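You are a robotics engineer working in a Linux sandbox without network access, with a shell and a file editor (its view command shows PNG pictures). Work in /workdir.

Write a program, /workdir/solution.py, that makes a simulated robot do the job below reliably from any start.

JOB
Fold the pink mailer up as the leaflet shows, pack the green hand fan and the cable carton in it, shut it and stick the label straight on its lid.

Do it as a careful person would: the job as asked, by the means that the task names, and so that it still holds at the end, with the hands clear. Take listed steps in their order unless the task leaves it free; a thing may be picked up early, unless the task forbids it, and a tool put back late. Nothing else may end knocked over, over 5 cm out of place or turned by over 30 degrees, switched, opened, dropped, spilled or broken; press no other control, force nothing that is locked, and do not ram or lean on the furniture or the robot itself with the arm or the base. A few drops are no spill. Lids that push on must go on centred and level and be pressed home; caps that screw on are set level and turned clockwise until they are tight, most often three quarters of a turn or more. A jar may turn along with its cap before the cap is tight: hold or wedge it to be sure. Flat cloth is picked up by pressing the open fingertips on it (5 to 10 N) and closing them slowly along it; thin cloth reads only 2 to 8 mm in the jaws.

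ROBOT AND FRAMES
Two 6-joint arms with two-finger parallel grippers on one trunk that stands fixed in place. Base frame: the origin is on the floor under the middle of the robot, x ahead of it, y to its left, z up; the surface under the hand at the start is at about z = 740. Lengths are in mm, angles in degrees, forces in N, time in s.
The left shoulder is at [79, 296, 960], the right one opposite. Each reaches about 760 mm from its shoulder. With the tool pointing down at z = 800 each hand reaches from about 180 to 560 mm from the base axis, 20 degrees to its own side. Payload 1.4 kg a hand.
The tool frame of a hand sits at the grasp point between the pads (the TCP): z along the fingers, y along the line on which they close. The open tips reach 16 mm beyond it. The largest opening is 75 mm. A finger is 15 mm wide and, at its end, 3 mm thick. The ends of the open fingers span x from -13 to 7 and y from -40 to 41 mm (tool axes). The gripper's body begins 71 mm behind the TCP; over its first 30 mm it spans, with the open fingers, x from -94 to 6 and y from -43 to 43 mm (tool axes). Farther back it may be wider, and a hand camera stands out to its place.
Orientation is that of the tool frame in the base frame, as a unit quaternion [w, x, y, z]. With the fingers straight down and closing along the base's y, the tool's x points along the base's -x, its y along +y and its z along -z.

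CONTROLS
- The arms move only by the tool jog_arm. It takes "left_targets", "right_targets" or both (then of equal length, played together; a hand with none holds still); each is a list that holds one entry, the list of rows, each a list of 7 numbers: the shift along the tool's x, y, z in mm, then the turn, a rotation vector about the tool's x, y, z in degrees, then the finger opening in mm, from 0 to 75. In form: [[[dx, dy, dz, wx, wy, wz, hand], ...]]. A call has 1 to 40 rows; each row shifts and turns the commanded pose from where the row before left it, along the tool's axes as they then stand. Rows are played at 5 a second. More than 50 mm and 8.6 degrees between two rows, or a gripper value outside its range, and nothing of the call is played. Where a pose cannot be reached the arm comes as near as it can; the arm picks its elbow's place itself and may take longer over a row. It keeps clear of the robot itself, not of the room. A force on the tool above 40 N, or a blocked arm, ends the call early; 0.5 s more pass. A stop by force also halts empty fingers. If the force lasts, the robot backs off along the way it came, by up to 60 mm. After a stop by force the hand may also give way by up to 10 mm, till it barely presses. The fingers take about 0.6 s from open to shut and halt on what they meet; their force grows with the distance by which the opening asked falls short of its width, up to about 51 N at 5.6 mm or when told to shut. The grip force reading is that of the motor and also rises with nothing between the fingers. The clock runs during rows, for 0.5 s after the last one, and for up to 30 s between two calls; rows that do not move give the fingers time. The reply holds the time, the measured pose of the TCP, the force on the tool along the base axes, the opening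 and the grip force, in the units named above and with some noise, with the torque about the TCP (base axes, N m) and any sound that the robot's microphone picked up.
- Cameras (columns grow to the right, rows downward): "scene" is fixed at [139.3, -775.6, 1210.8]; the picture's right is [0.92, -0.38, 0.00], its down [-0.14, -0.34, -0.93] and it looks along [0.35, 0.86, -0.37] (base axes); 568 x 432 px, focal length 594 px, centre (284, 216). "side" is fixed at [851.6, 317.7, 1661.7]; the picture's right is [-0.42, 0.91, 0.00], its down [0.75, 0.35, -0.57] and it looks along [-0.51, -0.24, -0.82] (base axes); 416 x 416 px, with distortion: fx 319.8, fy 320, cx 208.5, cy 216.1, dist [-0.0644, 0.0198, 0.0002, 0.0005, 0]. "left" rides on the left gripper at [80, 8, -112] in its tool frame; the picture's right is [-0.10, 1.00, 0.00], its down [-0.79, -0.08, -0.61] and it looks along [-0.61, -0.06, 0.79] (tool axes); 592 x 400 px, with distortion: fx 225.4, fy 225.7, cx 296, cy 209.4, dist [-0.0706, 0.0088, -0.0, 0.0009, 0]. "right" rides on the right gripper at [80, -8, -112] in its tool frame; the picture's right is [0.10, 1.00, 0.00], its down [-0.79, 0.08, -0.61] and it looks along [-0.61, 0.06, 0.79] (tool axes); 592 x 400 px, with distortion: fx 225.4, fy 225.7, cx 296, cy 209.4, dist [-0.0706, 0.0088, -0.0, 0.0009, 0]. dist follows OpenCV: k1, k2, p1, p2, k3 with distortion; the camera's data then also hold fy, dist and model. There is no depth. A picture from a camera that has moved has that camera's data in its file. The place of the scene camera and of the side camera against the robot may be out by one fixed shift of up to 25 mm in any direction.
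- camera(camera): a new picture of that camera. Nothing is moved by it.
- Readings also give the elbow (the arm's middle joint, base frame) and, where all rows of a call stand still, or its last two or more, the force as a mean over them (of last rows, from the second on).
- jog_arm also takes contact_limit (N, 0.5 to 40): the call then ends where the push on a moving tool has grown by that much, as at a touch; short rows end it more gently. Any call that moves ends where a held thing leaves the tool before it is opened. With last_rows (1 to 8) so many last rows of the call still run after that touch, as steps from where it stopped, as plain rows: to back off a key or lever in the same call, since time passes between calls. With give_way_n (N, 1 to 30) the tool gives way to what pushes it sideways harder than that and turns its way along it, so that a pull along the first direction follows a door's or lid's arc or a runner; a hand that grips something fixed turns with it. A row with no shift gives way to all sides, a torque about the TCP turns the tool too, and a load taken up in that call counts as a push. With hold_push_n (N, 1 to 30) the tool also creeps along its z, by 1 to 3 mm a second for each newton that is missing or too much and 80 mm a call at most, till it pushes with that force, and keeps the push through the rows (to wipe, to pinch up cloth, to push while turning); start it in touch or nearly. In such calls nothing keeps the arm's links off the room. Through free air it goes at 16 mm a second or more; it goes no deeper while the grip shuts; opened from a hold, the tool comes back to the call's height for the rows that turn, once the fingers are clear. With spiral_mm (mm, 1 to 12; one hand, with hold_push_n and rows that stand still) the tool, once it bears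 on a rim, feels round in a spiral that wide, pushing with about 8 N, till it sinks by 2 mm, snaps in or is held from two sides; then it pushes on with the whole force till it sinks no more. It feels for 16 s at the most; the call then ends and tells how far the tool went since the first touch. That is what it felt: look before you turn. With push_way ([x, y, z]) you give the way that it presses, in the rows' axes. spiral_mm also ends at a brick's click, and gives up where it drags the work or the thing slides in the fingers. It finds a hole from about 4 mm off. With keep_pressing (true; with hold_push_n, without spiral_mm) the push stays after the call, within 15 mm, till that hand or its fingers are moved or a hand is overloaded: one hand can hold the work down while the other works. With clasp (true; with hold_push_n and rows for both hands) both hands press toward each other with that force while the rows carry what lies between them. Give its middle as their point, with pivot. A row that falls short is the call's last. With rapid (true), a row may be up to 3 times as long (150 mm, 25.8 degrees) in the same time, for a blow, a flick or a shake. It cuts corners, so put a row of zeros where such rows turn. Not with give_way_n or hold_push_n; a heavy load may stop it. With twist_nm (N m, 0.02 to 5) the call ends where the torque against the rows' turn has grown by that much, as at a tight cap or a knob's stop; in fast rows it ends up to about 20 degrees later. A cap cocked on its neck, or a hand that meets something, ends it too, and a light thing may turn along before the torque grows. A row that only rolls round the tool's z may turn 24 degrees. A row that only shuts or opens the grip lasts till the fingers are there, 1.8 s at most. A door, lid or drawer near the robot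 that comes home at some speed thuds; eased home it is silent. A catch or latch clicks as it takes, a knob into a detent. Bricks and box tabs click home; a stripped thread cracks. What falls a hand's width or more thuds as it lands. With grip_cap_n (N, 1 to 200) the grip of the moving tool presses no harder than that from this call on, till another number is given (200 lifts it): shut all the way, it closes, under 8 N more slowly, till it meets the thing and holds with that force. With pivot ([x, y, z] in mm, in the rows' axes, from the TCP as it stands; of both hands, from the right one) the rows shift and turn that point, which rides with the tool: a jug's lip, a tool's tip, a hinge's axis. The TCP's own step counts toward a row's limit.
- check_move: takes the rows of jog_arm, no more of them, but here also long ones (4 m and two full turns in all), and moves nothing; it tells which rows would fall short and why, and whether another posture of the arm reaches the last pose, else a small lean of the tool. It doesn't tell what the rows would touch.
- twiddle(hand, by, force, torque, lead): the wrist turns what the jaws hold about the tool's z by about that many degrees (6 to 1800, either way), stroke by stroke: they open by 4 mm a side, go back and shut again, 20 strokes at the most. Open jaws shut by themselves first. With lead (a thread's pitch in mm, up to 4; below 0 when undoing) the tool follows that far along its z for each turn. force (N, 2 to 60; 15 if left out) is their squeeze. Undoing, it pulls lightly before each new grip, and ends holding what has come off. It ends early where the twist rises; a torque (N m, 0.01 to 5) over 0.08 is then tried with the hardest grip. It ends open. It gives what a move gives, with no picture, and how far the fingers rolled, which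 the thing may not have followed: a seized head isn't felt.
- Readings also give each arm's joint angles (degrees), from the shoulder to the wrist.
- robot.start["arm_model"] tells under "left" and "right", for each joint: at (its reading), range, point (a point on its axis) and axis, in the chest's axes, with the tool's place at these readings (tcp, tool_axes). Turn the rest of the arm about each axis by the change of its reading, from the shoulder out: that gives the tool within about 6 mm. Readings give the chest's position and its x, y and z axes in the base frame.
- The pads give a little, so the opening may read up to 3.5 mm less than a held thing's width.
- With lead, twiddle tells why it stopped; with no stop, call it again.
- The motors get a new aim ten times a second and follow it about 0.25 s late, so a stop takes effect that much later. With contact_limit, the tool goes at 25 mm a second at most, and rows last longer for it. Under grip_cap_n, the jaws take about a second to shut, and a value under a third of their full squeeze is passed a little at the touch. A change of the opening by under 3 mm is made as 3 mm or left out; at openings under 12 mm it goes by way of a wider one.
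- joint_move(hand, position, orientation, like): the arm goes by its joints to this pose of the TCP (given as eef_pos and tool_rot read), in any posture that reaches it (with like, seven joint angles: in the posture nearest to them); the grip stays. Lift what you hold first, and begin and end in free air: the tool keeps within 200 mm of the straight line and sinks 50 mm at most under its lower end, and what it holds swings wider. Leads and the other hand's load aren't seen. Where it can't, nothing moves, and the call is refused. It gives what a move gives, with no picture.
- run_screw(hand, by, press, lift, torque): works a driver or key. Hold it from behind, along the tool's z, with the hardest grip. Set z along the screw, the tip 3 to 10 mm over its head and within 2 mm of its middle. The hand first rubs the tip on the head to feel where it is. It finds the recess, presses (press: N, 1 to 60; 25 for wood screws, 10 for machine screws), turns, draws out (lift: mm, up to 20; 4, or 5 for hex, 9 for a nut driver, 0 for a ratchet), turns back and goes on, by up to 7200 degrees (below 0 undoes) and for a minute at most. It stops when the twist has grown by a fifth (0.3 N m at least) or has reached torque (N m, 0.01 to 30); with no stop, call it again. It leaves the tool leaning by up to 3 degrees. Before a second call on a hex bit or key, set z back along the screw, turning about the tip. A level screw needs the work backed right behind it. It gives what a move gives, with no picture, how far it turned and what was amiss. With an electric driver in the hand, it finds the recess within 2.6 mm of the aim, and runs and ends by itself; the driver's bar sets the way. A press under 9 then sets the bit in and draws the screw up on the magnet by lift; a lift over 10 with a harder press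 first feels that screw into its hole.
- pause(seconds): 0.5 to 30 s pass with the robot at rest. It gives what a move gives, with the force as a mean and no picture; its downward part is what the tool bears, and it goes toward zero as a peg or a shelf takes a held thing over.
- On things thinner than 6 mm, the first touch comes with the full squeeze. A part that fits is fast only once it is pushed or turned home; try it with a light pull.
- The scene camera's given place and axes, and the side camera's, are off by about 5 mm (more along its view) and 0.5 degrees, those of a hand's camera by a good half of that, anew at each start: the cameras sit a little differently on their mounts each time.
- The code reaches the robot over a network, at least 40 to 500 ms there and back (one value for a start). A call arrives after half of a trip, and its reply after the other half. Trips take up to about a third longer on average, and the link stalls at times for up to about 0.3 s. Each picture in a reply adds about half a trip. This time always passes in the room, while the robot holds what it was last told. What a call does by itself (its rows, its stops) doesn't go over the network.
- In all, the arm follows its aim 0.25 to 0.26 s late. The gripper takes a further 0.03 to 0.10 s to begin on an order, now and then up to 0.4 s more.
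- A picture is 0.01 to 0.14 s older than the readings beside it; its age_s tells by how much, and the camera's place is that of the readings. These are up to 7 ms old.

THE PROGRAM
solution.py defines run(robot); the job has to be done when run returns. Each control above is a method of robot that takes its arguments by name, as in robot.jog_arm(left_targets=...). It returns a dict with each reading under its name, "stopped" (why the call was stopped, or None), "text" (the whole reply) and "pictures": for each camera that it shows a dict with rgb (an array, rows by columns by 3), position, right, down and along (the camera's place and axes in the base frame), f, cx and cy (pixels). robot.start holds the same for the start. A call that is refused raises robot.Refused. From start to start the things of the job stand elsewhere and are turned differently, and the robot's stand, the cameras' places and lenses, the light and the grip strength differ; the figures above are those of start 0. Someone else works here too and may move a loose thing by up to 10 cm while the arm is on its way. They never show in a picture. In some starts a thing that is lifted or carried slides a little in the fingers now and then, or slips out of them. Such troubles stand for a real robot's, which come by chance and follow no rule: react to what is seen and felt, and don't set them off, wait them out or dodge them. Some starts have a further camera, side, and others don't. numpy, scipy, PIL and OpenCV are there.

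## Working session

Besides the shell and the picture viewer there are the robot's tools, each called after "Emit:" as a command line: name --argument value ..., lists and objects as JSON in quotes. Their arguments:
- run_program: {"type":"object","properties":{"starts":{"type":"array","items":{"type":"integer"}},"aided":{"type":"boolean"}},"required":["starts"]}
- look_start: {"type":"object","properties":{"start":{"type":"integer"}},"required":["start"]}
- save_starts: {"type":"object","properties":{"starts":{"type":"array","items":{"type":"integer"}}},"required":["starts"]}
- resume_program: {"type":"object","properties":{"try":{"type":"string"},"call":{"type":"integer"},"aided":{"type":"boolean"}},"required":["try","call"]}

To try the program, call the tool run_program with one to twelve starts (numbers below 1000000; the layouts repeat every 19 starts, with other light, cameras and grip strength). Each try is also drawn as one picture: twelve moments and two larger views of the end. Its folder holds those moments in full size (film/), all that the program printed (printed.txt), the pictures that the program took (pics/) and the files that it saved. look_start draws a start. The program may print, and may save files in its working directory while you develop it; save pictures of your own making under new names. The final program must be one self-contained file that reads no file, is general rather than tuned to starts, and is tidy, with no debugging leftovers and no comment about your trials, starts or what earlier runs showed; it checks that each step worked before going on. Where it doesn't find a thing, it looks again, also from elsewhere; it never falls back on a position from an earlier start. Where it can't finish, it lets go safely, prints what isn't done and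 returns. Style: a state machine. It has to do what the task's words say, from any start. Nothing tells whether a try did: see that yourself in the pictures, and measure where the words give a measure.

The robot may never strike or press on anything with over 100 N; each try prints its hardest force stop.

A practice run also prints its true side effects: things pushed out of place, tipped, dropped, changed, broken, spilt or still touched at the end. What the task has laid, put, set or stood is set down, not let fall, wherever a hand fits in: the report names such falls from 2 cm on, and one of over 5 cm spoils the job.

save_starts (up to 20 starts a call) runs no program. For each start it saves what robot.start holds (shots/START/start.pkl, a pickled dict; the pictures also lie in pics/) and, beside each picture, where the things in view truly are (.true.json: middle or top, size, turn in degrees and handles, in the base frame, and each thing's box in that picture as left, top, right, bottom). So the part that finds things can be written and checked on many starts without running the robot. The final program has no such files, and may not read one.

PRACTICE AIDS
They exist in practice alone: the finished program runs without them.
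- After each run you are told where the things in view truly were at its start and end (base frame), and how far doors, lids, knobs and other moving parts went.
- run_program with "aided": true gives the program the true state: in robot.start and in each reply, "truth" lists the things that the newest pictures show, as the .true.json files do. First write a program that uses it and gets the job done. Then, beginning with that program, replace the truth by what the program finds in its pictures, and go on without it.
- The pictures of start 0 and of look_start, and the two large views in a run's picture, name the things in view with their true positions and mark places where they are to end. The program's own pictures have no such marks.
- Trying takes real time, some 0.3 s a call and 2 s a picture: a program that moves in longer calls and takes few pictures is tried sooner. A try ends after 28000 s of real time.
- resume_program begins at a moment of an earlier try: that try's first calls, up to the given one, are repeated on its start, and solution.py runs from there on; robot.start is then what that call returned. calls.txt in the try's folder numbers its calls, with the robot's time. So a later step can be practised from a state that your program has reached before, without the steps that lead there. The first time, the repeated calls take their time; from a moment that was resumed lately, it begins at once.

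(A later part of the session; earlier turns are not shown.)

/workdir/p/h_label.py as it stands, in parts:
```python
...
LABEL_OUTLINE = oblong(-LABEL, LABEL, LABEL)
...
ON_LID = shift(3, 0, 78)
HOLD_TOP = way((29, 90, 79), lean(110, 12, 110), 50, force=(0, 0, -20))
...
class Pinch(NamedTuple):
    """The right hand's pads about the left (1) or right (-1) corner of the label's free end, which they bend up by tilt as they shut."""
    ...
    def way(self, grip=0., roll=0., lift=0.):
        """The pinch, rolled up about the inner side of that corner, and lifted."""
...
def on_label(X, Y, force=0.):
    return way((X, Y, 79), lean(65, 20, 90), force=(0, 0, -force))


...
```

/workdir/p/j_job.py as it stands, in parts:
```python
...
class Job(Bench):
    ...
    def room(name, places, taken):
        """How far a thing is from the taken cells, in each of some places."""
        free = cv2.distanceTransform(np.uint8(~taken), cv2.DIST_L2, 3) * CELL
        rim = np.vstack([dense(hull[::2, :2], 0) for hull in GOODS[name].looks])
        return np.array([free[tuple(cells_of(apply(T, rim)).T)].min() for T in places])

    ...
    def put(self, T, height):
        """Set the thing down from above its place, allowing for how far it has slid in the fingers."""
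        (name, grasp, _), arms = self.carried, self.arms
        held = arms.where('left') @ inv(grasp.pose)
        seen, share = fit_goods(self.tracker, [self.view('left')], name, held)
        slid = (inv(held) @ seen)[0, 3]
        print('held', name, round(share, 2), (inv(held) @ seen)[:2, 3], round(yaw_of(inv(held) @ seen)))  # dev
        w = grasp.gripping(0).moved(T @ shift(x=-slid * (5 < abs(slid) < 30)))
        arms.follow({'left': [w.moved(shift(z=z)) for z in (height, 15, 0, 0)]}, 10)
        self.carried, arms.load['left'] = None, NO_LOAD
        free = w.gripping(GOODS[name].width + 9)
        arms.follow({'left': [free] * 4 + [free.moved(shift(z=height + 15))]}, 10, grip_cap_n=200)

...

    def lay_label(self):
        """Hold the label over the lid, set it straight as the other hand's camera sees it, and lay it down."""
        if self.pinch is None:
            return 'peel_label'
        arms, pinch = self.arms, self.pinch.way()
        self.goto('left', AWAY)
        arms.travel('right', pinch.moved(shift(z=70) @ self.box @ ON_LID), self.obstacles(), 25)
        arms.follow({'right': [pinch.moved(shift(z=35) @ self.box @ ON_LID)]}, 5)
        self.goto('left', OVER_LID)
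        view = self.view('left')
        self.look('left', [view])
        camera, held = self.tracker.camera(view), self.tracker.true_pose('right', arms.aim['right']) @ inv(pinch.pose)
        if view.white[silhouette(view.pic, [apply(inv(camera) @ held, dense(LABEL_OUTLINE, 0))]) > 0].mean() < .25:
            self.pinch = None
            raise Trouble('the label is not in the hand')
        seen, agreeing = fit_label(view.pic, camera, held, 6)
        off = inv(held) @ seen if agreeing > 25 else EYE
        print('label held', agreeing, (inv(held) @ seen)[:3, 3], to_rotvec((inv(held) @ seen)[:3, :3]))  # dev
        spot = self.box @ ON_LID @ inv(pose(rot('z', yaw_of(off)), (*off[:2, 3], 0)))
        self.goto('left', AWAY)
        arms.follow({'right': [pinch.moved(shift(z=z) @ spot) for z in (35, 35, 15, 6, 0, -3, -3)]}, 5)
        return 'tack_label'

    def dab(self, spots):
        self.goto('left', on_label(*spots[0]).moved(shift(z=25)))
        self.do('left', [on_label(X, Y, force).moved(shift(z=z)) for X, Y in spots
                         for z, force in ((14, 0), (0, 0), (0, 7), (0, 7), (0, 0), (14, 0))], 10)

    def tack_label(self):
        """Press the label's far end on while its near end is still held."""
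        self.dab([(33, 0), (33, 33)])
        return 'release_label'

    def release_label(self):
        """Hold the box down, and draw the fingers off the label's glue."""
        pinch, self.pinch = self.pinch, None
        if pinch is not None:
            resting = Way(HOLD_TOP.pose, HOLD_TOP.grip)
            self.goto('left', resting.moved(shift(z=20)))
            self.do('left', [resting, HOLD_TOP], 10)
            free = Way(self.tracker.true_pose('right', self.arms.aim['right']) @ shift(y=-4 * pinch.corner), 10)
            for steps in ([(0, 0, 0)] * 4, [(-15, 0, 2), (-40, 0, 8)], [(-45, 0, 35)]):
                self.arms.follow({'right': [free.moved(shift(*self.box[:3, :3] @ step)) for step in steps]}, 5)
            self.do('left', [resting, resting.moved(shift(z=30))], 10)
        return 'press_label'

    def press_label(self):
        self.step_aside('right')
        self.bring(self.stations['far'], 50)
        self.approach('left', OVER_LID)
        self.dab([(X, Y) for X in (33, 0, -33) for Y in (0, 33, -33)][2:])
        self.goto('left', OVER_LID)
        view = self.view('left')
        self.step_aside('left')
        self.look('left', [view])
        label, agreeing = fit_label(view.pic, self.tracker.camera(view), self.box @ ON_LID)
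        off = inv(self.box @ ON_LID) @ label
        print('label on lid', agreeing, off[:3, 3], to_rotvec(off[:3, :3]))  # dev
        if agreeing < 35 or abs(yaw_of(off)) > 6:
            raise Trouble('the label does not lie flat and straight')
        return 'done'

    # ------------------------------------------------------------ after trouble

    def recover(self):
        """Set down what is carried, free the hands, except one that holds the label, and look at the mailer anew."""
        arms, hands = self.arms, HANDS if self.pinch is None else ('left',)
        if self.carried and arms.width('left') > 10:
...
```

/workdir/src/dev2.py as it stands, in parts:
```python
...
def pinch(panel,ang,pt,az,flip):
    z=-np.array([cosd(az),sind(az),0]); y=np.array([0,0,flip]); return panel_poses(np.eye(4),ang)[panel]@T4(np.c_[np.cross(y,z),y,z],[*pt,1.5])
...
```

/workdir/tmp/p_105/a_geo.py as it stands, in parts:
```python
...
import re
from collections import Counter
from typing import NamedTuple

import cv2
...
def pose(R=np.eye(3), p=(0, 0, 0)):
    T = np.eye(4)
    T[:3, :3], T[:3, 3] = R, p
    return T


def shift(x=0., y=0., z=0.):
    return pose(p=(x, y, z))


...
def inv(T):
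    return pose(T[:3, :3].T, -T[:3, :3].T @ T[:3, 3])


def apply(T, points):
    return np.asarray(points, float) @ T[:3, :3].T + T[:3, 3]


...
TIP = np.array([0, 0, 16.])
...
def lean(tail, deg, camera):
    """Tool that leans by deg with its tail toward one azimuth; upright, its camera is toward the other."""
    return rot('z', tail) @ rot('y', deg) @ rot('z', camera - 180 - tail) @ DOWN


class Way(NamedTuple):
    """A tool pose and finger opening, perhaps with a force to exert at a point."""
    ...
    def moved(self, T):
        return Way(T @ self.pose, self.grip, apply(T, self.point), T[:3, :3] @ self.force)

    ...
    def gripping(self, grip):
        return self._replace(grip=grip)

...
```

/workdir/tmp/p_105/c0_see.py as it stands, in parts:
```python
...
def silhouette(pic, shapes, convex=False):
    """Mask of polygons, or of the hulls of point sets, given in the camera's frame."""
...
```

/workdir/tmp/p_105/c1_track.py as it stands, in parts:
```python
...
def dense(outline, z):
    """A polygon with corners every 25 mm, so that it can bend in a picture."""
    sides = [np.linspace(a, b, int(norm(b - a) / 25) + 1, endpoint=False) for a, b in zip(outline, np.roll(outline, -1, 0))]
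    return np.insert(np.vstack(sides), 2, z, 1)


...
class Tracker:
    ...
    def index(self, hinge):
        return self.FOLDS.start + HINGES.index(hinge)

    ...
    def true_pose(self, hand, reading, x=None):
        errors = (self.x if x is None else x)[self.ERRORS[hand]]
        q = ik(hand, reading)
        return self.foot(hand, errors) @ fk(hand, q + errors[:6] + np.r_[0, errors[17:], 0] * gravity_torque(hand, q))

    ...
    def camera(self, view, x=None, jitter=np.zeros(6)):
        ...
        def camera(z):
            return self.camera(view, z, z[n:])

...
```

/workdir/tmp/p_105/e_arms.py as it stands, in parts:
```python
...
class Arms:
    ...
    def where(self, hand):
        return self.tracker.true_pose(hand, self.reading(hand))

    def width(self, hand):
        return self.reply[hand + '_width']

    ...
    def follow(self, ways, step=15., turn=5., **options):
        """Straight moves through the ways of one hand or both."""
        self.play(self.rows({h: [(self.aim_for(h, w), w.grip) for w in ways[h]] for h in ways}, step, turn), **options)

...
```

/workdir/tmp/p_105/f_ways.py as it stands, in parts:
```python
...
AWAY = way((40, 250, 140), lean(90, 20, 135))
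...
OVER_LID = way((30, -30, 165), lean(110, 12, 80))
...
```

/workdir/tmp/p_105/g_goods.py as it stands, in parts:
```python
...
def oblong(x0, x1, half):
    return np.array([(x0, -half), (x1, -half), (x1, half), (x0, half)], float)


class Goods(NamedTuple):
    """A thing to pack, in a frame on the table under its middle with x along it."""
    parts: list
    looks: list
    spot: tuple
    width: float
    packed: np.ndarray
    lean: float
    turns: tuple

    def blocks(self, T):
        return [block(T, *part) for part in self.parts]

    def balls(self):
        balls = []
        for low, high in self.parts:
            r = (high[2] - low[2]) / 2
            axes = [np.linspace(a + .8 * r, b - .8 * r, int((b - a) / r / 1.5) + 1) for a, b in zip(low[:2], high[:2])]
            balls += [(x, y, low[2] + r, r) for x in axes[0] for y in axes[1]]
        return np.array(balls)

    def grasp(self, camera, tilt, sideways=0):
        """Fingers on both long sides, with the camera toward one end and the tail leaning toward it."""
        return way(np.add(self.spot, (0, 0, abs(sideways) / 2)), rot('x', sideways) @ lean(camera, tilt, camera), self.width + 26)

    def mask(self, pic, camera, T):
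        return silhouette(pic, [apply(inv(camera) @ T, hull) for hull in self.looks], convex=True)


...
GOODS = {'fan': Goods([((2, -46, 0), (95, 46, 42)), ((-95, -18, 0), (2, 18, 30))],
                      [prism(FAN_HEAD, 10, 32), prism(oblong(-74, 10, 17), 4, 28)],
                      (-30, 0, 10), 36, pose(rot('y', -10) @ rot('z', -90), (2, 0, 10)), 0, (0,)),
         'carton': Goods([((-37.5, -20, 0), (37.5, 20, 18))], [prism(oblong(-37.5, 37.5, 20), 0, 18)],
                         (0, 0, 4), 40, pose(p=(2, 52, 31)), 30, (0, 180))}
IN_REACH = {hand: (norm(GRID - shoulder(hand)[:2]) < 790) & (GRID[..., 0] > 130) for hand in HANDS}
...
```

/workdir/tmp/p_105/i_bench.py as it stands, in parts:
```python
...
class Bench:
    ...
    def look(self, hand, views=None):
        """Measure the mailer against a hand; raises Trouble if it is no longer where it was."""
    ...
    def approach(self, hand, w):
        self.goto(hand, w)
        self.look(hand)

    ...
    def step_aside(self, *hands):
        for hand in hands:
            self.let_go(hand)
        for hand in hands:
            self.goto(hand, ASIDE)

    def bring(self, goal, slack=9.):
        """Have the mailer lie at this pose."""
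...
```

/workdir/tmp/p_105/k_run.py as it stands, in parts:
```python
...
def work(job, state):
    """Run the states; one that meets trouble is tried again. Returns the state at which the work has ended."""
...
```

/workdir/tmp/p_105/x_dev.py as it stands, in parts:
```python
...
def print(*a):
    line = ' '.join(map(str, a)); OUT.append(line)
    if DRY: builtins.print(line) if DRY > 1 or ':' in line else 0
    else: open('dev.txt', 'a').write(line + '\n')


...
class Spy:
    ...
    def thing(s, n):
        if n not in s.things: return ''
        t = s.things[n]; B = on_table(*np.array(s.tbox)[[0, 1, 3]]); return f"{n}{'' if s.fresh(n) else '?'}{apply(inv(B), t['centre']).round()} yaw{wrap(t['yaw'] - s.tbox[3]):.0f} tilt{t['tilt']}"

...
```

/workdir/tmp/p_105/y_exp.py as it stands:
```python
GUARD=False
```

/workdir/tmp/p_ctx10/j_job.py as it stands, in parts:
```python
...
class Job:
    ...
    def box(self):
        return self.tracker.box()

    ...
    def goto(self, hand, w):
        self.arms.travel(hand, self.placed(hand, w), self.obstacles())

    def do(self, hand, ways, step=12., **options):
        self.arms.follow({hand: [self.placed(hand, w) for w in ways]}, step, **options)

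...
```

```bash
cd /workdir; for r in 107_start128 108_start128 106_start114; do echo == $r; cut -c1-230 runs/$r/dev.txt | tail -22; done; for d in runs/105_*; do echo $d $(grep "^held fan" $d/dev.txt | tail -1) $(grep "^ *fan" $d/dev.txt | head -1) '|' $(grep "^ *carton" $d/dev.txt | head -1); done
```

```text
== 107_start128
from /workdir/tmp/snaps/105_128_350.pkl 0.32
350 laid label[ 4.  1. 87.] yaw-91 tilt4 [100.0, 100.0, 0.0] w 0.0 tip [-25.  34.  89.] lid [374.0, 34.0, 814.0] [0.2, -0.3, 0.0] [0.5, -0.4, 1.2] [ 41. 247. 137.]
352 dab7 label[ 4.  1. 87.] yaw-91 tilt5 [100.0, 100.0, 0.0] w 0.2 tip [-25.  34.  89.] lid [374.0, 34.0, 814.0] [-0.5, -0.3, 0.3] [-1.2, 1.2, 6.4] [31. -3. 79.]
353 dab14 label[ 4.  1. 87.] yaw-91 tilt5 [100.0, 100.0, 0.0] w 0.2 tip [-25.  34.  89.] lid [374.0, 34.0, 814.0] [-0.2, 0.2, 0.0] [0.4, -1.1, 13.2] [32. -3. 78.]
355 dab7 label[ 4.  1. 87.] yaw-90 tilt5 [100.0, 100.0, 0.0] w 0.2 tip [-25.  33.  89.] lid [374.0, 34.0, 814.0] [-0.9, -0.5, 1.2] [1.6, -0.2, 7.1] [32. 30. 79.]
356 dab14 label[ 4.  1. 87.] yaw-90 tilt5 [100.0, 100.0, 0.0] w 0.2 tip [-25.  33.  89.] lid [374.0, 34.0, 814.0] [-0.3, 0.4, 0.8] [1.7, -2.2, 14.0] [32. 30. 78.]
360 open label[ 5. -2. 84.] yaw-90 tilt2 [100.0, 100.0, 0.0] w 10.3 tip [-24.  31.  87.] lid [374.0, 34.0, 814.0] [0.4, 1.2, 0.1] [-0.6, -0.8, 17.7] [26. 88. 76.]
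362 back5 label[ 4. -4. 84.] yaw-91 tilt3 [100.0, 100.0, 0.0] w 10.3 tip [-27.  31.  87.] lid [374.0, 34.0, 814.0] [0.1, -2.4, -0.3] [-1.0, -1.2, 18.7] [26. 88. 76.]
364 back10 label[-1. -2. 84.] yaw-91 tilt3 [100.0, 100.0, 0.0] w 10.3 tip [-32.  31.  87.] lid [374.0, 34.0, 814.0] [1.6, 3.6, -1.7] [-0.6, -1.4, 17.4] [26. 88. 76.]
366 back15 label[-6. -3. 83.] yaw-91 tilt2 [100.0, 100.0, 0.0] w 10.3 tip [-37.  31.  86.] lid [374.0, 34.0, 814.0] [0.1, 0.1, -0.7] [-0.8, -0.3, 17.9] [26. 88. 76.]
368 back20 label[-12.  -2.  84.] yaw-91 tilt3 [100.0, 100.0, 0.0] w 10.3 tip [-43.  32.  87.] lid [374.0, 34.0, 814.0] [1.5, 3.2, -2.4] [0.0, -1.3, 18.2] [26. 88. 76.]
370 back25 label[-16.  -3.  83.] yaw-91 tilt3 [100.0, 100.0, 0.0] w 10.3 tip [-47.  31.  87.] lid [374.0, 34.0, 814.0] [0.8, -0.5, -0.8] [-0.5, -0.2, 17.6] [26. 88. 76.]
372 back30 label[-23.  -3.  85.] yaw-91 tilt4 [100.0, 100.0, 0.0] w 10.3 tip [-53.  31.  89.] lid [374.0, 34.0, 814.0] [0.9, -2.1, 0.2] [-0.6, -0.8, 18.0] [26. 88. 76.]
374 back40 label[-33.  -3.  85.] yaw-90 tilt5 [100.0, 100.0, 0.0] w 10.3 tip [-64.  30.  91.] lid [374.0, 34.0, 814.0] [0.0, 1.2, -0.7] [-0.6, -0.9, 17.9] [26. 88. 76.]
376 back45 label[-41.  -2.  99.] yaw-90 tilt24 [100.0, 100.0, 0.0] w 10.3 tip [-68.  30. 117.] lid [374.0, 34.0, 814.0] [0.5, 0.1, -0.6] [0.4, -1.6, 18.3] [26. 88. 76.]
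380 end label[ -26. -187.   83.] yaw-179 tilt101 [100.0, 100.0, 0.0] w 0.0 tip [  -2. -202.  119.] lid [376.0, 24.0, 814.0] [0.2, 0.5, -0.2] [-1.7, 1.3, -1.0] [ 26. -38. 166.]
#380 end box[376.  24.  -2.] err[-1.6 11.8 -0.1]
fan[-1.  4. 24.] yaw-180 tilt4 carton[-1. 51. 40.] yaw-2 tilt4 label[ -26. -187.   83.] yaw-179 tilt101
== 108_start128
from /workdir/tmp/snaps/105_128_350.pkl 0.32
351 laid [ 4.  1. 13.] 4 [817.0, 838.0] w 0.0 tip [-25.  34.  89.] lid [374.0, 34.0, 814.0] [0.2, -0.3, 0.0] [0.5, -0.4, 1.2] [ 41. 247. 137.]
355 dab 38 0 [ 4.  1. 13.] 5 [816.0, 838.0] w 0.2 tip [-25.  34.  89.] lid [374.0, 34.0, 814.0] [-0.8, 0.8, 0.3] [0.4, -0.9, 13.5] [37. -2. 78.]
359 long pulled [-1.  0. 10.] 1 [815.0, 835.0] w 0.2 tip [-32.  34.  86.] lid [374.0, 34.0, 815.0] [1.2, 3.3, -1.3] [1.3, -1.3, 0.3] [ 42. 249. 139.]
361 long back [ 0.  0. 10.] 2 [815.0, 835.0] w 0.2 tip [-27.  33.  86.] lid [376.0, 34.0, 815.0] [-1.3, 0.4, -0.2] [1.0, 0.0, 0.3] [ 42. 249. 139.]
365 dab 5 0 [ 0.  0. 10.] 2 [814.0, 834.0] w 0.2 tip [-27.  33.  85.] lid [376.0, 34.0, 814.0] [-0.8, 0.6, 0.7] [-0.1, 1.3, 6.1] [ 3. -1. 78.]
369 centre pulled [-1.  1. 10.] 2 [814.0, 834.0] w 0.2 tip [-31.  34.  85.] lid [375.0, 33.0, 814.0] [2.4, 3.5, 0.6] [0.3, -0.2, 0.3] [ 40. 246. 138.]
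371 centre back [-1.  1. 10.] 2 [814.0, 834.0] w 0.2 tip [-28.  32.  85.] lid [375.0, 33.0, 814.0] [-1.3, 0.9, 1.2] [0.5, 0.1, -0.2] [ 40. 246. 138.]
373 lower [-1.  0. 10.] 2 [814.0, 834.0] w 0.2 tip [-28.  33.  84.] lid [376.0, 34.0, 814.0] [-2.4, -2.2, 2.4] [1.1, 0.0, -0.2] [ 40. 246. 138.]
376 lower pulled [-1.  0. 10.] 2 [814.0, 833.0] w 0.2 tip [-30.  34.  84.] lid [376.0, 34.0, 814.0] [0.3, 0.2, 0.5] [0.7, -0.4, 0.2] [ 40. 246. 138.]
378 lower back [-1.  0. 10.] 2 [814.0, 833.0] w 0.2 tip [-28.  33.  84.] lid [376.0, 34.0, 814.0] [-0.9, 0.6, 2.1] [1.0, -0.5, -0.5] [ 40. 246. 138.]
#378 end box[374.  34.  -2.] err[ 0.4  1.8 -0.1]?
fan?[-1.  1. 24.] yaw-180 tilt4 carton?[-1. 48. 40.] yaw-2 tilt4 label[ 1.  0. 84.] yaw-91 tilt2
== 106_start114
from /workdir/tmp/snaps/105_114_351.pkl 0.36
351 laid label[ 5.  1. 89.] yaw-90 tilt2 [100.0, 100.0, 0.0] w 0.0 tip [-24.  30.  91.] lid [376.0, 130.0, 819.0] [-0.2, -1.3, 1.2] [-2.2, 0.3, -0.1] [ 41. 249. 138.]
353 dab7 label[ 5.  1. 88.] yaw-90 tilt2 [100.0, 100.0, 0.0] w 0.0 tip [-24.  30.  91.] lid [376.0, 130.0, 818.0] [-0.9, -0.4, 0.6] [-0.6, 0.0, 6.5] [35. -0. 80.]
355 dab7 label[ 5.  1. 88.] yaw-90 tilt2 [100.0, 100.0, 0.0] w 0.0 tip [-24.  30.  91.] lid [376.0, 130.0, 818.0] [0.0, 0.0, -0.2] [0.8, -0.8, 7.5] [36. 31. 80.]
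359 open label[ 5.  1. 86.] yaw-90 tilt1 [100.0, 100.0, 0.0] w 10.1 tip [-23.  30.  90.] lid [375.0, 130.0, 818.0] [-0.6, -1.2, -0.6] [2.3, -0.3, 17.4] [29. 87. 77.]
361 back5 label[ 5.  1. 85.] yaw-90 tilt1 [100.0, 100.0, 0.0] w 10.1 tip [-26.  30.  89.] lid [375.0, 130.0, 818.0] [1.1, 9.3, -2.1] [1.1, -1.5, 17.7] [29. 87. 78.]
363 back10 label[ 5.  1. 84.] yaw-90 tilt1 [100.0, 100.0, 0.0] w 10.1 tip [-28.  29.  88.] lid [375.0, 130.0, 818.0] [0.1, -1.7, 0.4] [1.2, 0.1, 17.8] [29. 87. 77.]
365 back15 label[ 5.  1. 83.] yaw-90 tilt1 [100.0, 100.0, 0.0] w 10.1 tip [-34.  29.  90.] lid [375.0, 130.0, 818.0] [-0.5, -6.9, 0.4] [1.5, -0.1, 17.6] [29. 87. 78.]
367 back20 label[ 5.  1. 82.] yaw-90 tilt1 [100.0, 100.0, 0.0] w 10.1 tip [-39.  29.  90.] lid [375.0, 130.0, 818.0] [1.1, 2.1, -0.7] [0.5, -0.6, 17.6] [29. 87. 77.]
369 back25 label[ 5.  1. 80.] yaw-90 tilt1 [100.0, 100.0, 0.0] w 10.1 tip [-45.  28.  89.] lid [375.0, 130.0, 818.0] [0.3, -3.3, 0.4] [1.6, -0.4, 17.7] [29. 87. 78.]
371 back30 label[ 5.  1. 80.] yaw-90 tilt1 [100.0, 100.0, 0.0] w 10.1 tip [-50.  28.  90.] lid [375.0, 130.0, 818.0] [1.4, 0.0, 0.1] [1.5, -0.2, 18.4] [29. 87. 77.]
373 back40 label[ 5.  1. 80.] yaw-90 tilt1 [100.0, 100.0, 0.0] w 10.1 tip [-60.  28.  94.] lid [375.0, 130.0, 818.0] [0.5, 0.6, -0.3] [1.7, 0.5, 18.3] [29. 87. 77.]
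375 back45 label[ 5.  1. 80.] yaw-90 tilt1 [100.0, 100.0, 0.0] w 10.1 tip [-65.  28. 118.] lid [375.0, 130.0, 818.0] [0.6, -4.9, -1.5] [0.1, -0.7, 18.3] [29. 87. 78.]
379 end label[ 5.  1. 80.] yaw-90 tilt1 [100.0, 100.0, 0.0] w 0.0 tip [  -1. -201.  120.] lid [376.0, 130.0, 818.0] [1.5, 0.7, 0.4] [-1.7, 0.7, -0.6] [ 29. -28. 165.]
#379 end box[375. 130.  -2.] err[ 4.2 -1.3  0.3]
fan[-0.  8. 24.] yaw178 tilt4 carton[ 4. 53. 40.] yaw-180 tilt4 label[ 5.  1. 80.] yaw-90 tilt1
runs/105_start114 held fan 0.38 [8. 1.] 0 fan[-1. 5. 24.] yaw178 tilt4 | carton[ 3. 50. 40.] yaw-180 tilt4
runs/105_start116 held fan 0.46 [4. 1.] 0 fan[ 2. 3. 24.] yaw178 tilt4 | carton[ 9. 52. 40.] yaw-179 tilt4
runs/105_start119 held fan 0.08 [2.5 1. ] 1 fan[-3. 4. 24.] yaw179 tilt4 | carton[ 4. 52. 40.] yaw-1 tilt4
runs/105_start121 held fan 0.38 [ 5.5 -0. ] 1 fan[-2. 8. 24.] yaw178 tilt4 | carton[ 1. 53. 40.] yaw-180 tilt4
runs/105_start122 held fan 0.3 [6. 0.5] 1 fan[ 0. 8. 24.] yaw179 tilt4 | carton[ 2. 51. 41.] yaw-180 tilt4
runs/105_start124 held fan 0.31 [4. 5.] 4 fan[ 1. -1. 24.] yaw-179 tilt4 | carton[ 5. 52. 40.] yaw1 tilt4
runs/105_start126 held fan 0.4 [9.5 1. ] 1 fan[-4. 6. 24.] yaw178 tilt4 | carton[ 2. 52. 40.] yaw0 tilt4
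runs/105_start127 held fan 0.18 [8. 0.5] 1 fan[-3. 9. 24.] yaw-180 tilt4 | carton[ 3. 49. 40.] yaw-180 tilt4
runs/105_start128 held fan 0.38 [5.5 0. ] 0 fan[-0. 4. 24.] yaw-179 tilt4 | carton[ 0. 47. 40.] yaw-1 tilt4
runs/105_start129 held fan 0.27 [12. -0.] 0 fan[-4. 7. 24.] yaw179 tilt4 | carton[-1. 52. 40.] yaw-1 tilt4
runs/105_start131 held fan 0.11 [ 9. -0.] 0 fan[-2. 10. 24.] yaw178 tilt4 | carton[25. 49. 34.] yaw-180 tilt39
runs/105_start132 held fan 0.27 [7.5 1. ] 0 fan[-3. 10. 24.] yaw-178 tilt4 | carton[23. 51. 33.] yaw-176 tilt36
```

```bash
cd /workdir; head -20 p/a_geo.py; grep -n "OVER_LID\|AWAY =\|ASIDE =\|OVER_BOX =" p/f_ways.py
python3 - <<'E'
import re
def sub(f,a,b):
    s=open(f).read(); assert s.count(a)==1,(f,a,s.count(a)); open(f,'w').write(s.replace(a,b))
g='p/g_goods.py'; j='p/j_job.py'; h='p/h_label.py'
sub(g,"    turns: tuple\n","    turns: tuple\n    doubt: float\n")
sub(g,"(2, 0, 10)), 0, (0,)),","(2, -8, 10)), 0, (0,), 0),")
sub(g,"pose(p=(2, 52, 31)), 30, (0, 180))}","pose(p=(-1, 50, 31)), 30, (0, 180), 10)}")
sub(j,"shift(x=-slid * (5 < abs(slid) < 30)))","shift(x=-slid * (GOODS[name].doubt < abs(slid) < 30)))")
sub(j,"for z in (35, 35, 15, 6, 0, -3, -3)]}, 5)","for z in (35, 35, 15, 6, 0, -4, -8, -8)]}, 5)")
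sub(h,"way((X, Y, 79), lean(65, 20, 90)","way((X, Y, 78), lean(65, 20, 90)")
s=open(j).read()
a=s.index("    def tack_label(self):"); b=s.index("        self.goto('left', OVER_LID)\n        view = self.view('left')\n        self.step_aside('left')")
s=s[:a]+'''    def tack_label(self):
        """Press the label's far end on while its near end is still held, and its middle if the hands have room."""
        with suppress(Trouble):
            self.dab([(8, 0)])
        self.dab([(33, 0)])
        return 'release_label'

    def release_label(self):
        """Hold the box down, and draw the fingers slowly off the label's glue; a label that comes along is laid again."""
        arms, pinch, self.pinch = self.arms, self.pinch, None
        if pinch is None:
            return 'press_label'
        free = Way(self.tracker.true_pose('right', arms.aim['right']) @ shift(y=-4 * pinch.corner), 10)

        def drawn(back, up):
            return free.moved(shift(*self.box[:3, :3] @ (-back, 0, up)))

        resting = Way(HOLD_TOP.pose, HOLD_TOP.grip)
        self.goto('left', resting.moved(shift(z=20)))
        self.do('left', [resting, HOLD_TOP], 10)
        arms.follow({'right': [drawn(0, 5)] * 4}, 5)
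        arms.follow({'right': [drawn(15, 7), drawn(40, 13)]}, 1.2)
        self.do('left', [resting, resting.moved(shift(z=30))], 10)
        self.goto('left', OVER_LID)
        arms.follow({'right': [drawn(45, 40)]}, 5)
        view = self.view('left')
        self.look('left', [view])
        if self.shows_label(view, self.box @ ON_LID, oblong(22, 42, 38)):
            return 'press_label'
        arms.follow({'right': [drawn(45, 40).gripping(0)] * 5})
        self.pinch = pinch
        return 'lay_label'

    def press_label(self):
        self.step_aside('right')
        self.bring(self.stations['far'], 50)
        self.approach('left', OVER_LID)
        self.dab([(X, Y) for X in (33, 0, -33) for Y in (0, 33, -33)][1:])
'''+s[b:]
open(j,'w').write(s)
sub(j,"        if view.white[silhouette(view.pic, [apply(inv(camera) @ held, dense(LABEL_OUTLINE, 0))]) > 0].mean() < .25:\n","        if not self.shows_label(view, held, LABEL_OUTLINE):\n")
sub(j,"    def lay_label(self):\n",'''    def shows_label(self, view, T, outline):
        part = silhouette(view.pic, [apply(inv(self.tracker.camera(view)) @ T, dense(outline, 0))])
        print('white', round(view.white[part > 0].mean(), 2))  # dev
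        return view.white[part > 0].mean() > .25

    def lay_label(self):
''')
sub('p/a_geo.py',"from collections import Counter\n","from collections import Counter\nfrom contextlib import suppress\n")
E
cat > tmp/e6.py <<'E'
RESUME=True; GUARD=False
def lab(j,tag):
    a=j.arms; t=j.robot.things['label']; print(j.robot.n,tag, j.robot.thing('label'), t.get('foot_top_z'),'w',a.width('right'), 'tip',apply(inv(j.box)@a.where('right'),TIP).round(), 'lid',j.robot.things['lid']['centre'], a.reply['right_ft_force'])
def EXP(j):
    arms=j.arms; st=j.robot.origin.split('_')[1]; j.pinch=Pinch(32,0,1); lab(j,'laid')
    base=Way(j.tracker.true_pose('right', arms.aim['right']))
    if st=='128':
        arms.follow({'right':[base.moved(shift(z=2))]*2}); arms.aim['right']=arms.aim['right']
        s=j.release_label(); lab(j,'released '+s)
        if s=='lay_label': s=j.lay_label(); lab(j,'laid again')
    else:
        arms.follow({'right':[base.moved(shift(z=-5))]*2},5); lab(j,'lower'); s='tack_label'
    if s=='tack_label': s=j.tack_label(); lab(j,'tacked'); s=j.release_label(); lab(j,'released '+s)
    return work(j,s)
E
sh b.sh tmp/e6.py
```

```text
"""Fold a roll-end mailer, pack a fan and a carton in it, shut it and label it.

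Lengths are in mm, angles in degrees, forces in N. Poses are 4 x 4 matrices. The mailer's frame
lies under the middle of its base, with X toward the lid, Y to the left and Z up.
"""
import copy
import re
from collections import Counter
from typing import NamedTuple

import cv2
import numpy as np
from scipy.ndimage import map_coordinates
from scipy.optimize import least_squares
from scipy.sparse.csgraph import dijkstra
from scipy.spatial.transform import Rotation

HANDS = ('left', 'right')
SIDE = {'left': 1, 'right': -1}
OTHER = {'left': 'right', 'right': 'left'}
131:ASIDE = way((0, 200, 120), lean(90, 20, 180))
132:AWAY = way((40, 250, 140), lean(90, 20, 135))
133:OVER_BOX = way((-10, -30, 165), lean(135, 10, 90))
134:OVER_LID = way((30, -30, 165), lean(110, 12, 80))
```

Emit:
resume_program --try "105_start128" --call 558 --aided true

```text
start 128: the program ran to its end; ended at 934 s after 75 calls; force stops 0; side effects: none; picture: runs/109_start128/film.png
truly, at the start (base frame, mm): pink mailer middle [351.0, 18.0, 741.0], turned -56.0 degrees; green hand fan middle [257.0, 363.0, 761.0], turned 169.0 degrees; pink mailer inside top [355.0, 20.0, 743.0], turned -56.0 degrees; cable carton middle [427.0, 356.0, 749.0], turned 126.0 degrees; label middle [546.0, -324.0, 815.0], turned -67.0 degrees; pink mailer left back ear middle [357.0, 187.0, 741.0], turned to 0.0 degrees (shut 90.0, open 0.0); pink mailer left lid wing middle [443.0, 235.0, 741.0], turned to 0.0 degrees (shut 90.0, open 0.0); pink mailer left inner wall middle [223.0, 212.0, 741.0], turned to 0.0 degrees (shut 90.0, open 0.0); pink mailer left wall top middle [245.0, 178.0, 742.0], turned to -0.0 degrees (shut 90.0, open 0.0); pink mailer front wall middle [269.0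, -36.0, 742.0], turned to -0.0 degrees (shut 90.0, open 0.0); pink mailer left outer wall middle [268.0, 144.0, 742.0], turned to 0.0 degrees (shut 90.0, open 0.0); pink mailer right front ear middle [346.0, -151.0, 742.0], turned to -0.0 degrees (shut 90.0, open 0.0); pink mailer left front ear middle [194.0, 79.0, 742.0], turned to -0.0 degrees (shut 90.0, open 0.0); pink mailer right outer wall middle [435.0, -108.0, 741.0], turned to 0.0 degrees (shut 90.0, open 0.0); pink mailer back wall middle [434.0, 73.0, 741.0], turned to 0.0 degrees (shut 90.0, open 0.0); pink mailer lid middle [515.0, 127.0, 741.0], turned to -0.0 degrees (shut 90.0, open 0.0)
truly, at the end (base frame, mm): label middle [379.0, 35.0, 816.0], turned -95.0 degrees; pink mailer left wall top middle [379.0, 145.0, 816.0], turned to 91.3 degrees (shut 90.0, open 0.0); pink mailer right wall top middle [370.0, -75.0, 817.0], turned to 89.9 degrees (shut 90.0, open 0.0); pink mailer left outer wall middle [379.0, 148.0, 779.0], turned to 89.6 degrees (shut 90.0, open 0.0); pink mailer left inner wall middle [379.0, 141.0, 779.0], turned to 88.1 degrees (shut 90.0, open 0.0); pink mailer right outer wall middle [369.0, -79.0, 779.0], turned to 89.6 degrees (shut 90.0, open 0.0); pink mailer right lid wing middle [371.0, -66.0, 786.0], turned to 91.9 degrees (shut 90.0, open 0.0); pink mailer right inner wall middle [370.0, -72.0, 780.0], turned to 89.6 degrees (shut 90.0, open 0.0); pink mailer lid middle [375.0, 35.0, 814.0], turned to 91.2 degrees (shut 90.0, open 0.0); pink mailer back wall middle [435.0, 32.0, 779.0], turned to 91.0 degrees (shut 90.0, open 0.0); pink mailer tuck flap middle [316.0, 37.0, 778.0], turned to 88.4 degrees (shut 90.0, open 0.0); pink mailer front wall middle [313.0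, 37.0, 779.0], turned to 89.3 degrees (shut 90.0, open 0.0); label feeder middle [576.0, -311.0, 777.0], turned -67.0 degrees; mailer leaflet middle [804.0, -82.0, 873.0], turned -85.0 degrees
truly, parts that move: pink mailer left back ear turns from 90 (shut) to 0 (open) degrees: 0 at the start, 0 to 0 on the way, 0 at the end; pink mailer left lid wing turns from 90 (shut) to 0 (open) degrees: 0 at the start, 0 to 92.7 on the way, 92.7 at the end; pink mailer left inner wall turns from 90 (shut) to 0 (open) degrees: 0 at the start, 0 to 88.1 on the way, 88.1 at the end; pink mailer left wall top turns from 90 (shut) to 0 (open) degrees: -0 at the start, -0 to 91.5 on the way, 91.3 at the end; pink mailer front wall turns from 90 (shut) to 0 (open) degrees: -0 at the start, -0 to 89.4 on the way, 89.3 at the end; pink mailer left outer wall turns from 90 (shut) to 0 (open) degrees: 0 at the start, 0 to 89.6 on the way, 89.6 at the end; pink mailer right front ear turns from 90 (shut) to 0 (open) degrees: -0 at the start, -0 to -0 on the way, -0 at the end; pink mailer left front ear turns from 90 (shut) to 0 (open) degrees: -0 at the start, -0 to -0 on the way, -0 at the end
done press_label t=934 0 troubles
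```

Emit:
resume_program --try "105_start114" --call 560 --aided true

```text
start 114: the program ran to its end; ended at 895 s after 51 calls; force stops 0; side effects: none; picture: runs/110_start114/film.png
truly, at the start (base frame, mm): pink mailer middle [327.0, -46.0, 741.0], turned -95.0 degrees; green hand fan middle [279.0, 425.0, 761.0], turned 143.0 degrees; pink mailer inside top [331.0, -46.0, 743.0], turned -95.0 degrees; cable carton middle [506.0, 403.0, 749.0], turned -171.0 degrees; label middle [492.0, -310.0, 815.0], turned -108.0 degrees; pink mailer left inner wall middle [348.0, 185.0, 741.0], turned to 0.0 degrees (shut 90.0, open 0.0); pink mailer left wall top middle [344.0, 145.0, 741.0], turned to 0.0 degrees (shut 90.0, open 0.0); pink mailer front wall middle [228.0, -37.0, 741.0], turned to 0.0 degrees (shut 90.0, open 0.0); pink mailer right outer wall middle [313.0, -196.0, 741.0], turned to -0.0 degrees (shut 90.0, open 0.0); pink mailer right front ear middle [217.0, -174.0, 741.0], turned to -0.0 degrees (shut 90.0, open 0.0); pink mailer back wall middle [425.0, -55.0, 741.0], turned to -0.0 degrees (shut 90.0, open 0.0); pink mailer left outer wall middle [341.0, 104.0, 741.0], turned to 0.0 degrees (shut 90.0, open 0.0); pink mailer right back ear middle [411.0, -192.0, 741.0], turned to 0.0 degrees (shut 90.0, open 0.0); pink mailer right wall top middle [309.0, -237.0, 741.0], turned to 0.0 degrees (shut 90.0, open 0.0); pink mailer left front ear middle [242.0, 100.0, 741.0], turned to -0.0 degrees (shut 90.0, open 0.0); pink mailer right inner wall middle [305.0, -277.0, 741.0], turned to 0.0 degrees (shut 90.0, open 0.0)
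truly, at the end (base frame, mm): green hand fan middle [375.0, 138.0, 764.0], turned 176.0 degrees; label middle [381.0, 131.0, 820.0], turned -92.0 degrees; pink mailer left wall top middle [380.0, 241.0, 816.0], turned to 90.9 degrees (shut 90.0, open 0.0); pink mailer right wall top middle [371.0, 20.0, 817.0], turned to 88.9 degrees (shut 90.0, open 0.0); pink mailer left outer wall middle [380.0, 244.0, 779.0], turned to 89.6 degrees (shut 90.0, open 0.0); pink mailer left lid wing middle [379.0, 232.0, 790.0], turned to 91.6 degrees (shut 90.0, open 0.0); pink mailer right outer wall middle [371.0, 17.0, 779.0], turned to 89.6 degrees (shut 90.0, open 0.0); pink mailer right lid wing middle [371.0, 30.0, 790.0], turned to 92.7 degrees (shut 90.0, open 0.0); pink mailer right inner wall middle [372.0, 24.0, 780.0], turned to 90.5 degrees (shut 90.0, open 0.0); pink mailer lid middle [376.0, 130.0, 818.0], turned to 87.6 degrees (shut 90.0, open 0.0); pink mailer tuck flap middle [317.0, 133.0, 785.0], turned to 92.1 degrees (shut 90.0, open 0.0); pink mailer back wall middle [436.0, 128.0, 779.0], turned to 90.9 degrees (shut 90.0, open 0.0); pink mailer front wall middle [314.0, 133.0, 779.0], turned to 89.3 degrees (shut 90.0, open 0.0); label feeder middle [523.0, -320.0, 777.0], turned -108.0 degrees; mailer leaflet middle [761.0, -32.0, 873.0], turned -96.0 degrees
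truly, parts that move: pink mailer left inner wall turns from 90 (shut) to 0 (open) degrees: 0 at the start, 0 to 0 on the way, 0 at the end; pink mailer left wall top turns from 90 (shut) to 0 (open) degrees: 0 at the start, 0 to 91.1 on the way, 90.9 at the end; pink mailer front wall turns from 90 (shut) to 0 (open) degrees: 0 at the start, 0 to 89.4 on the way, 89.3 at the end; pink mailer right outer wall turns from 90 (shut) to 0 (open) degrees: -0 at the start, -0 to 89.6 on the way, 89.6 at the end; pink mailer right front ear turns from 90 (shut) to 0 (open) degrees: -0 at the start, -0 to -0 on the way, -0 at the end; pink mailer back wall turns from 90 (shut) to 0 (open) degrees: -0 at the start, -0 to 91 on the way, 90.9 at the end; pink mailer left outer wall turns from 90 (shut) to 0 (open) degrees: 0 at the start, 0 to 89.6 on the way, 89.6 at the end; pink mailer right back ear turns from 90 (shut) to 0 (open) degrees: 0 at the start, 0 to 0 on the way, 0 at the end
done press_label t=894 2 troubles
```

```bash
cd /workdir; for r in 109_* 110_*; do :; done; for d in runs/109_* runs/110_*; do echo == $d; cut -c1-220 $d/dev.txt; done
```

```text
== runs/109_start128
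from /workdir/tmp/snaps/105_128_350.pkl 0.32
350 laid label[ 4.  1. 87.] yaw-91 tilt4 [817.0, 838.0] w 0.0 tip [-25.  34.  89.] lid [374.0, 34.0, 814.0] [0.2, -0.3, 0.0]
#351 == release_label t=811 box[374.  34.  -2.] err[ 0.4  1.8 -0.1]
white 0.0
360 released lay_label label[-37.  -0. 105.] yaw-87 tilt32 [816.0, 873.0] w 0.0 tip [-68.  28. 125.] lid [374.0, 34.0, 814.0] [0.7, -0.7, 0.2]
#360 == lay_label t=835 box[374.  34.  -2.] err[-0.2  1.6 -0.2]?
  weak 365 le93/133
white 0.76
label held 58 [ -3.2   0.9 -10.4] [ 3.2 25.4  6.7]
367 laid again label[ 5.  0. 85.] yaw-93 tilt2 [814.0, 835.0] w 0.0 tip [-24.  32.  86.] lid [375.0, 34.0, 814.0] [-1.1, -0.6, 2.6]
#367 == tack_label t=852 box[374.  34.  -2.] err[ 0.1  2.1 -0.3]?
371 tacked label[ 5.  0. 85.] yaw-93 tilt2 [814.0, 835.0] w 0.0 tip [-24.  32.  86.] lid [375.0, 34.0, 814.0] [-0.6, -1.1, 2.7]
#371 == release_label t=864 box[374.  34.  -2.] err[ 0.1  2.1 -0.3]?
white 0.96
379 released press_label label[ 5.  1. 76.] yaw-93 tilt2 [814.0, 819.0] w 10.1 tip [-68.  29. 117.] lid [375.0, 34.0, 814.0] [-1.0, 5.4, -1.2]
#379 == press_label t=886 box[374.  34.  -2.] err[ 0.9  1.8 -0.5]?
label on lid 64 [ 2.8  1.5 -1.9] [-0.  -1.8 -2.3]
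#390 end box[374.  34.  -2.] err[ 0.1  1.3 -0.5]?
fan?[-1.  1. 24.] yaw-180 tilt4 carton?[-1. 48. 40.] yaw-2 tilt4 label[ 5.  1. 76.] yaw-93 tilt2
== runs/110_start114
from /workdir/tmp/snaps/105_114_351.pkl 0.36
351 laid label[ 5.  1. 89.] yaw-90 tilt2 [818.0, 839.0] w 0.0 tip [-24.  30.  91.] lid [376.0, 130.0, 819.0] [-0.2, -1.3, 1.2]
352 lower label[ 6.  1. 88.] yaw-90 tilt2 [818.0, 839.0] w 0.0 tip [-23.  30.  91.] lid [376.0, 130.0, 818.0] [-0.6, -1.6, 1.3]
#352 == tack_label t=810 box[375. 130.  -2.] err[ 4.2 -1.3  0.3]
356 tacked label[ 6.  1. 88.] yaw-90 tilt1 [818.0, 838.0] w 0.0 tip [-23.  30.  90.] lid [376.0, 130.0, 818.0] [-1.2, -1.8, 2.4]
#356 == release_label t=820 box[375. 130.  -2.] err[ 4.2 -1.3  0.3]?
white 0.99
364 released press_label label[ 6.  1. 80.] yaw-90 tilt1 [818.0, 822.0] w 10.1 tip [-66.  29. 120.] lid [376.0, 130.0, 818.0] [0.4, 2.9, -0.7]
#364 == press_label t=842 box[375. 130.  -2.] err[ 4.7 -1.5  0. ]?
  NOTE check 364 right hand would fall short: row 5 (row 5: the arm would meet the other arm; short by 12.0 mm and 0.0 degrees; another posture of the arm reaches the last pose)
press_label: the move cannot be made: right hand would fall short: row 5 (row 5: the arm would meet the other arm; short by 12.0 mm and 0.0 degrees; another posture of the arm reaches the last pose)
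  at 364 ['_run_module_as_main', '_run_code', '<module>', 'run', 'EXP', 'state', 'release_label', 'view'] w 0.0 10.1
#368 trouble box[375. 130.  -2.] err[ 4.7 -1.5  0. ]?
  NOTE check 369 right hand would fall short: row 4, 5, 6, 7, 8, 9 (row 4: the arm would meet the other arm; short by 3.0 mm and 0.0 degrees; no clear posture reaches the last pose from here; it does with the tool turned
recover: the move cannot be made: right hand would fall short: row 4, 5, 6, 7, 8, 9 (row 4: the arm would meet the other arm; short by 3.0 mm and 0.0 degrees; no clear posture reaches the last pose from here; it does wit
#369 == press_label t=848 box[375. 130.  -2.] err[ 4.7 -1.5  0. ]?
label on lid 64 [3.  2.  2.4] [ 0.3  1.  -0. ]
#379 end box[375. 130.  -2.] err[ 4.7 -2.4 -0.1]?
fan?[-0.  7. 24.] yaw178 tilt4 carton?[ 4. 52. 40.] yaw-180 tilt4 label[ 6.  1. 80.] yaw-90 tilt2
```

```bash
cd /workdir; python3 - <<'E'
def sub(f,a,b):
    s=open(f).read(); assert s.count(a)==1,(f,a,s.count(a)); open(f,'w').write(s.replace(a,b))
j='p/j_job.py'
sub(j,"""        view = self.view('left')
        self.look('left', [view])
        if self.shows_label(view, self.box @ ON_LID""","""        view = self.view('left')
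        self.goto('left', AWAY)
        self.look('left', [view])
        if self.shows_label(view, self.box @ ON_LID""")
E
sh b.sh 'GUARD=False'; rm -rf tmp/p_111; cp -r p tmp/p_111; time RAND=100 python3 t/dry.py 0,3,17 2>&1 | tail -12
```

```text
done press_label t=678 0 troubles
  edge 128.0 [array([320.,  10.]), array([320.,  10.]), array([371., 130.])] park fan [230. 460.] 90 42.666 park carton [530. 460.] -120 37.1888 grip (32, 12, 1) [369.2 123.5] 3
   hold plate 8 r
   roll_side feeder -5 r
--- 3
done press_label t=678 0 troubles
  edge 168.0 [array([320.,  10.]), array([320.,  10.]), array([371.,  80.])] park fan [510. 520.] 0 38.2 park carton [330. 520.] 30 36.6832 grip (32, 12, -1) [371.  80.] 20
--- 17
done press_label t=699 0 troubles
  edge 232.0 [array([320.,  10.]), array([342.,  10.]), array([371., 130.])] park fan [510. 520.] 90 38.2 park carton [370. 580.] 180 42.02 grip (32, 0, 1) [371.4 137.5] -3
   lay_label q1 -1 r
   release_label q1 -0 r
real	1m13.867s
user	1m12.928s
sys	0m1.132s
```

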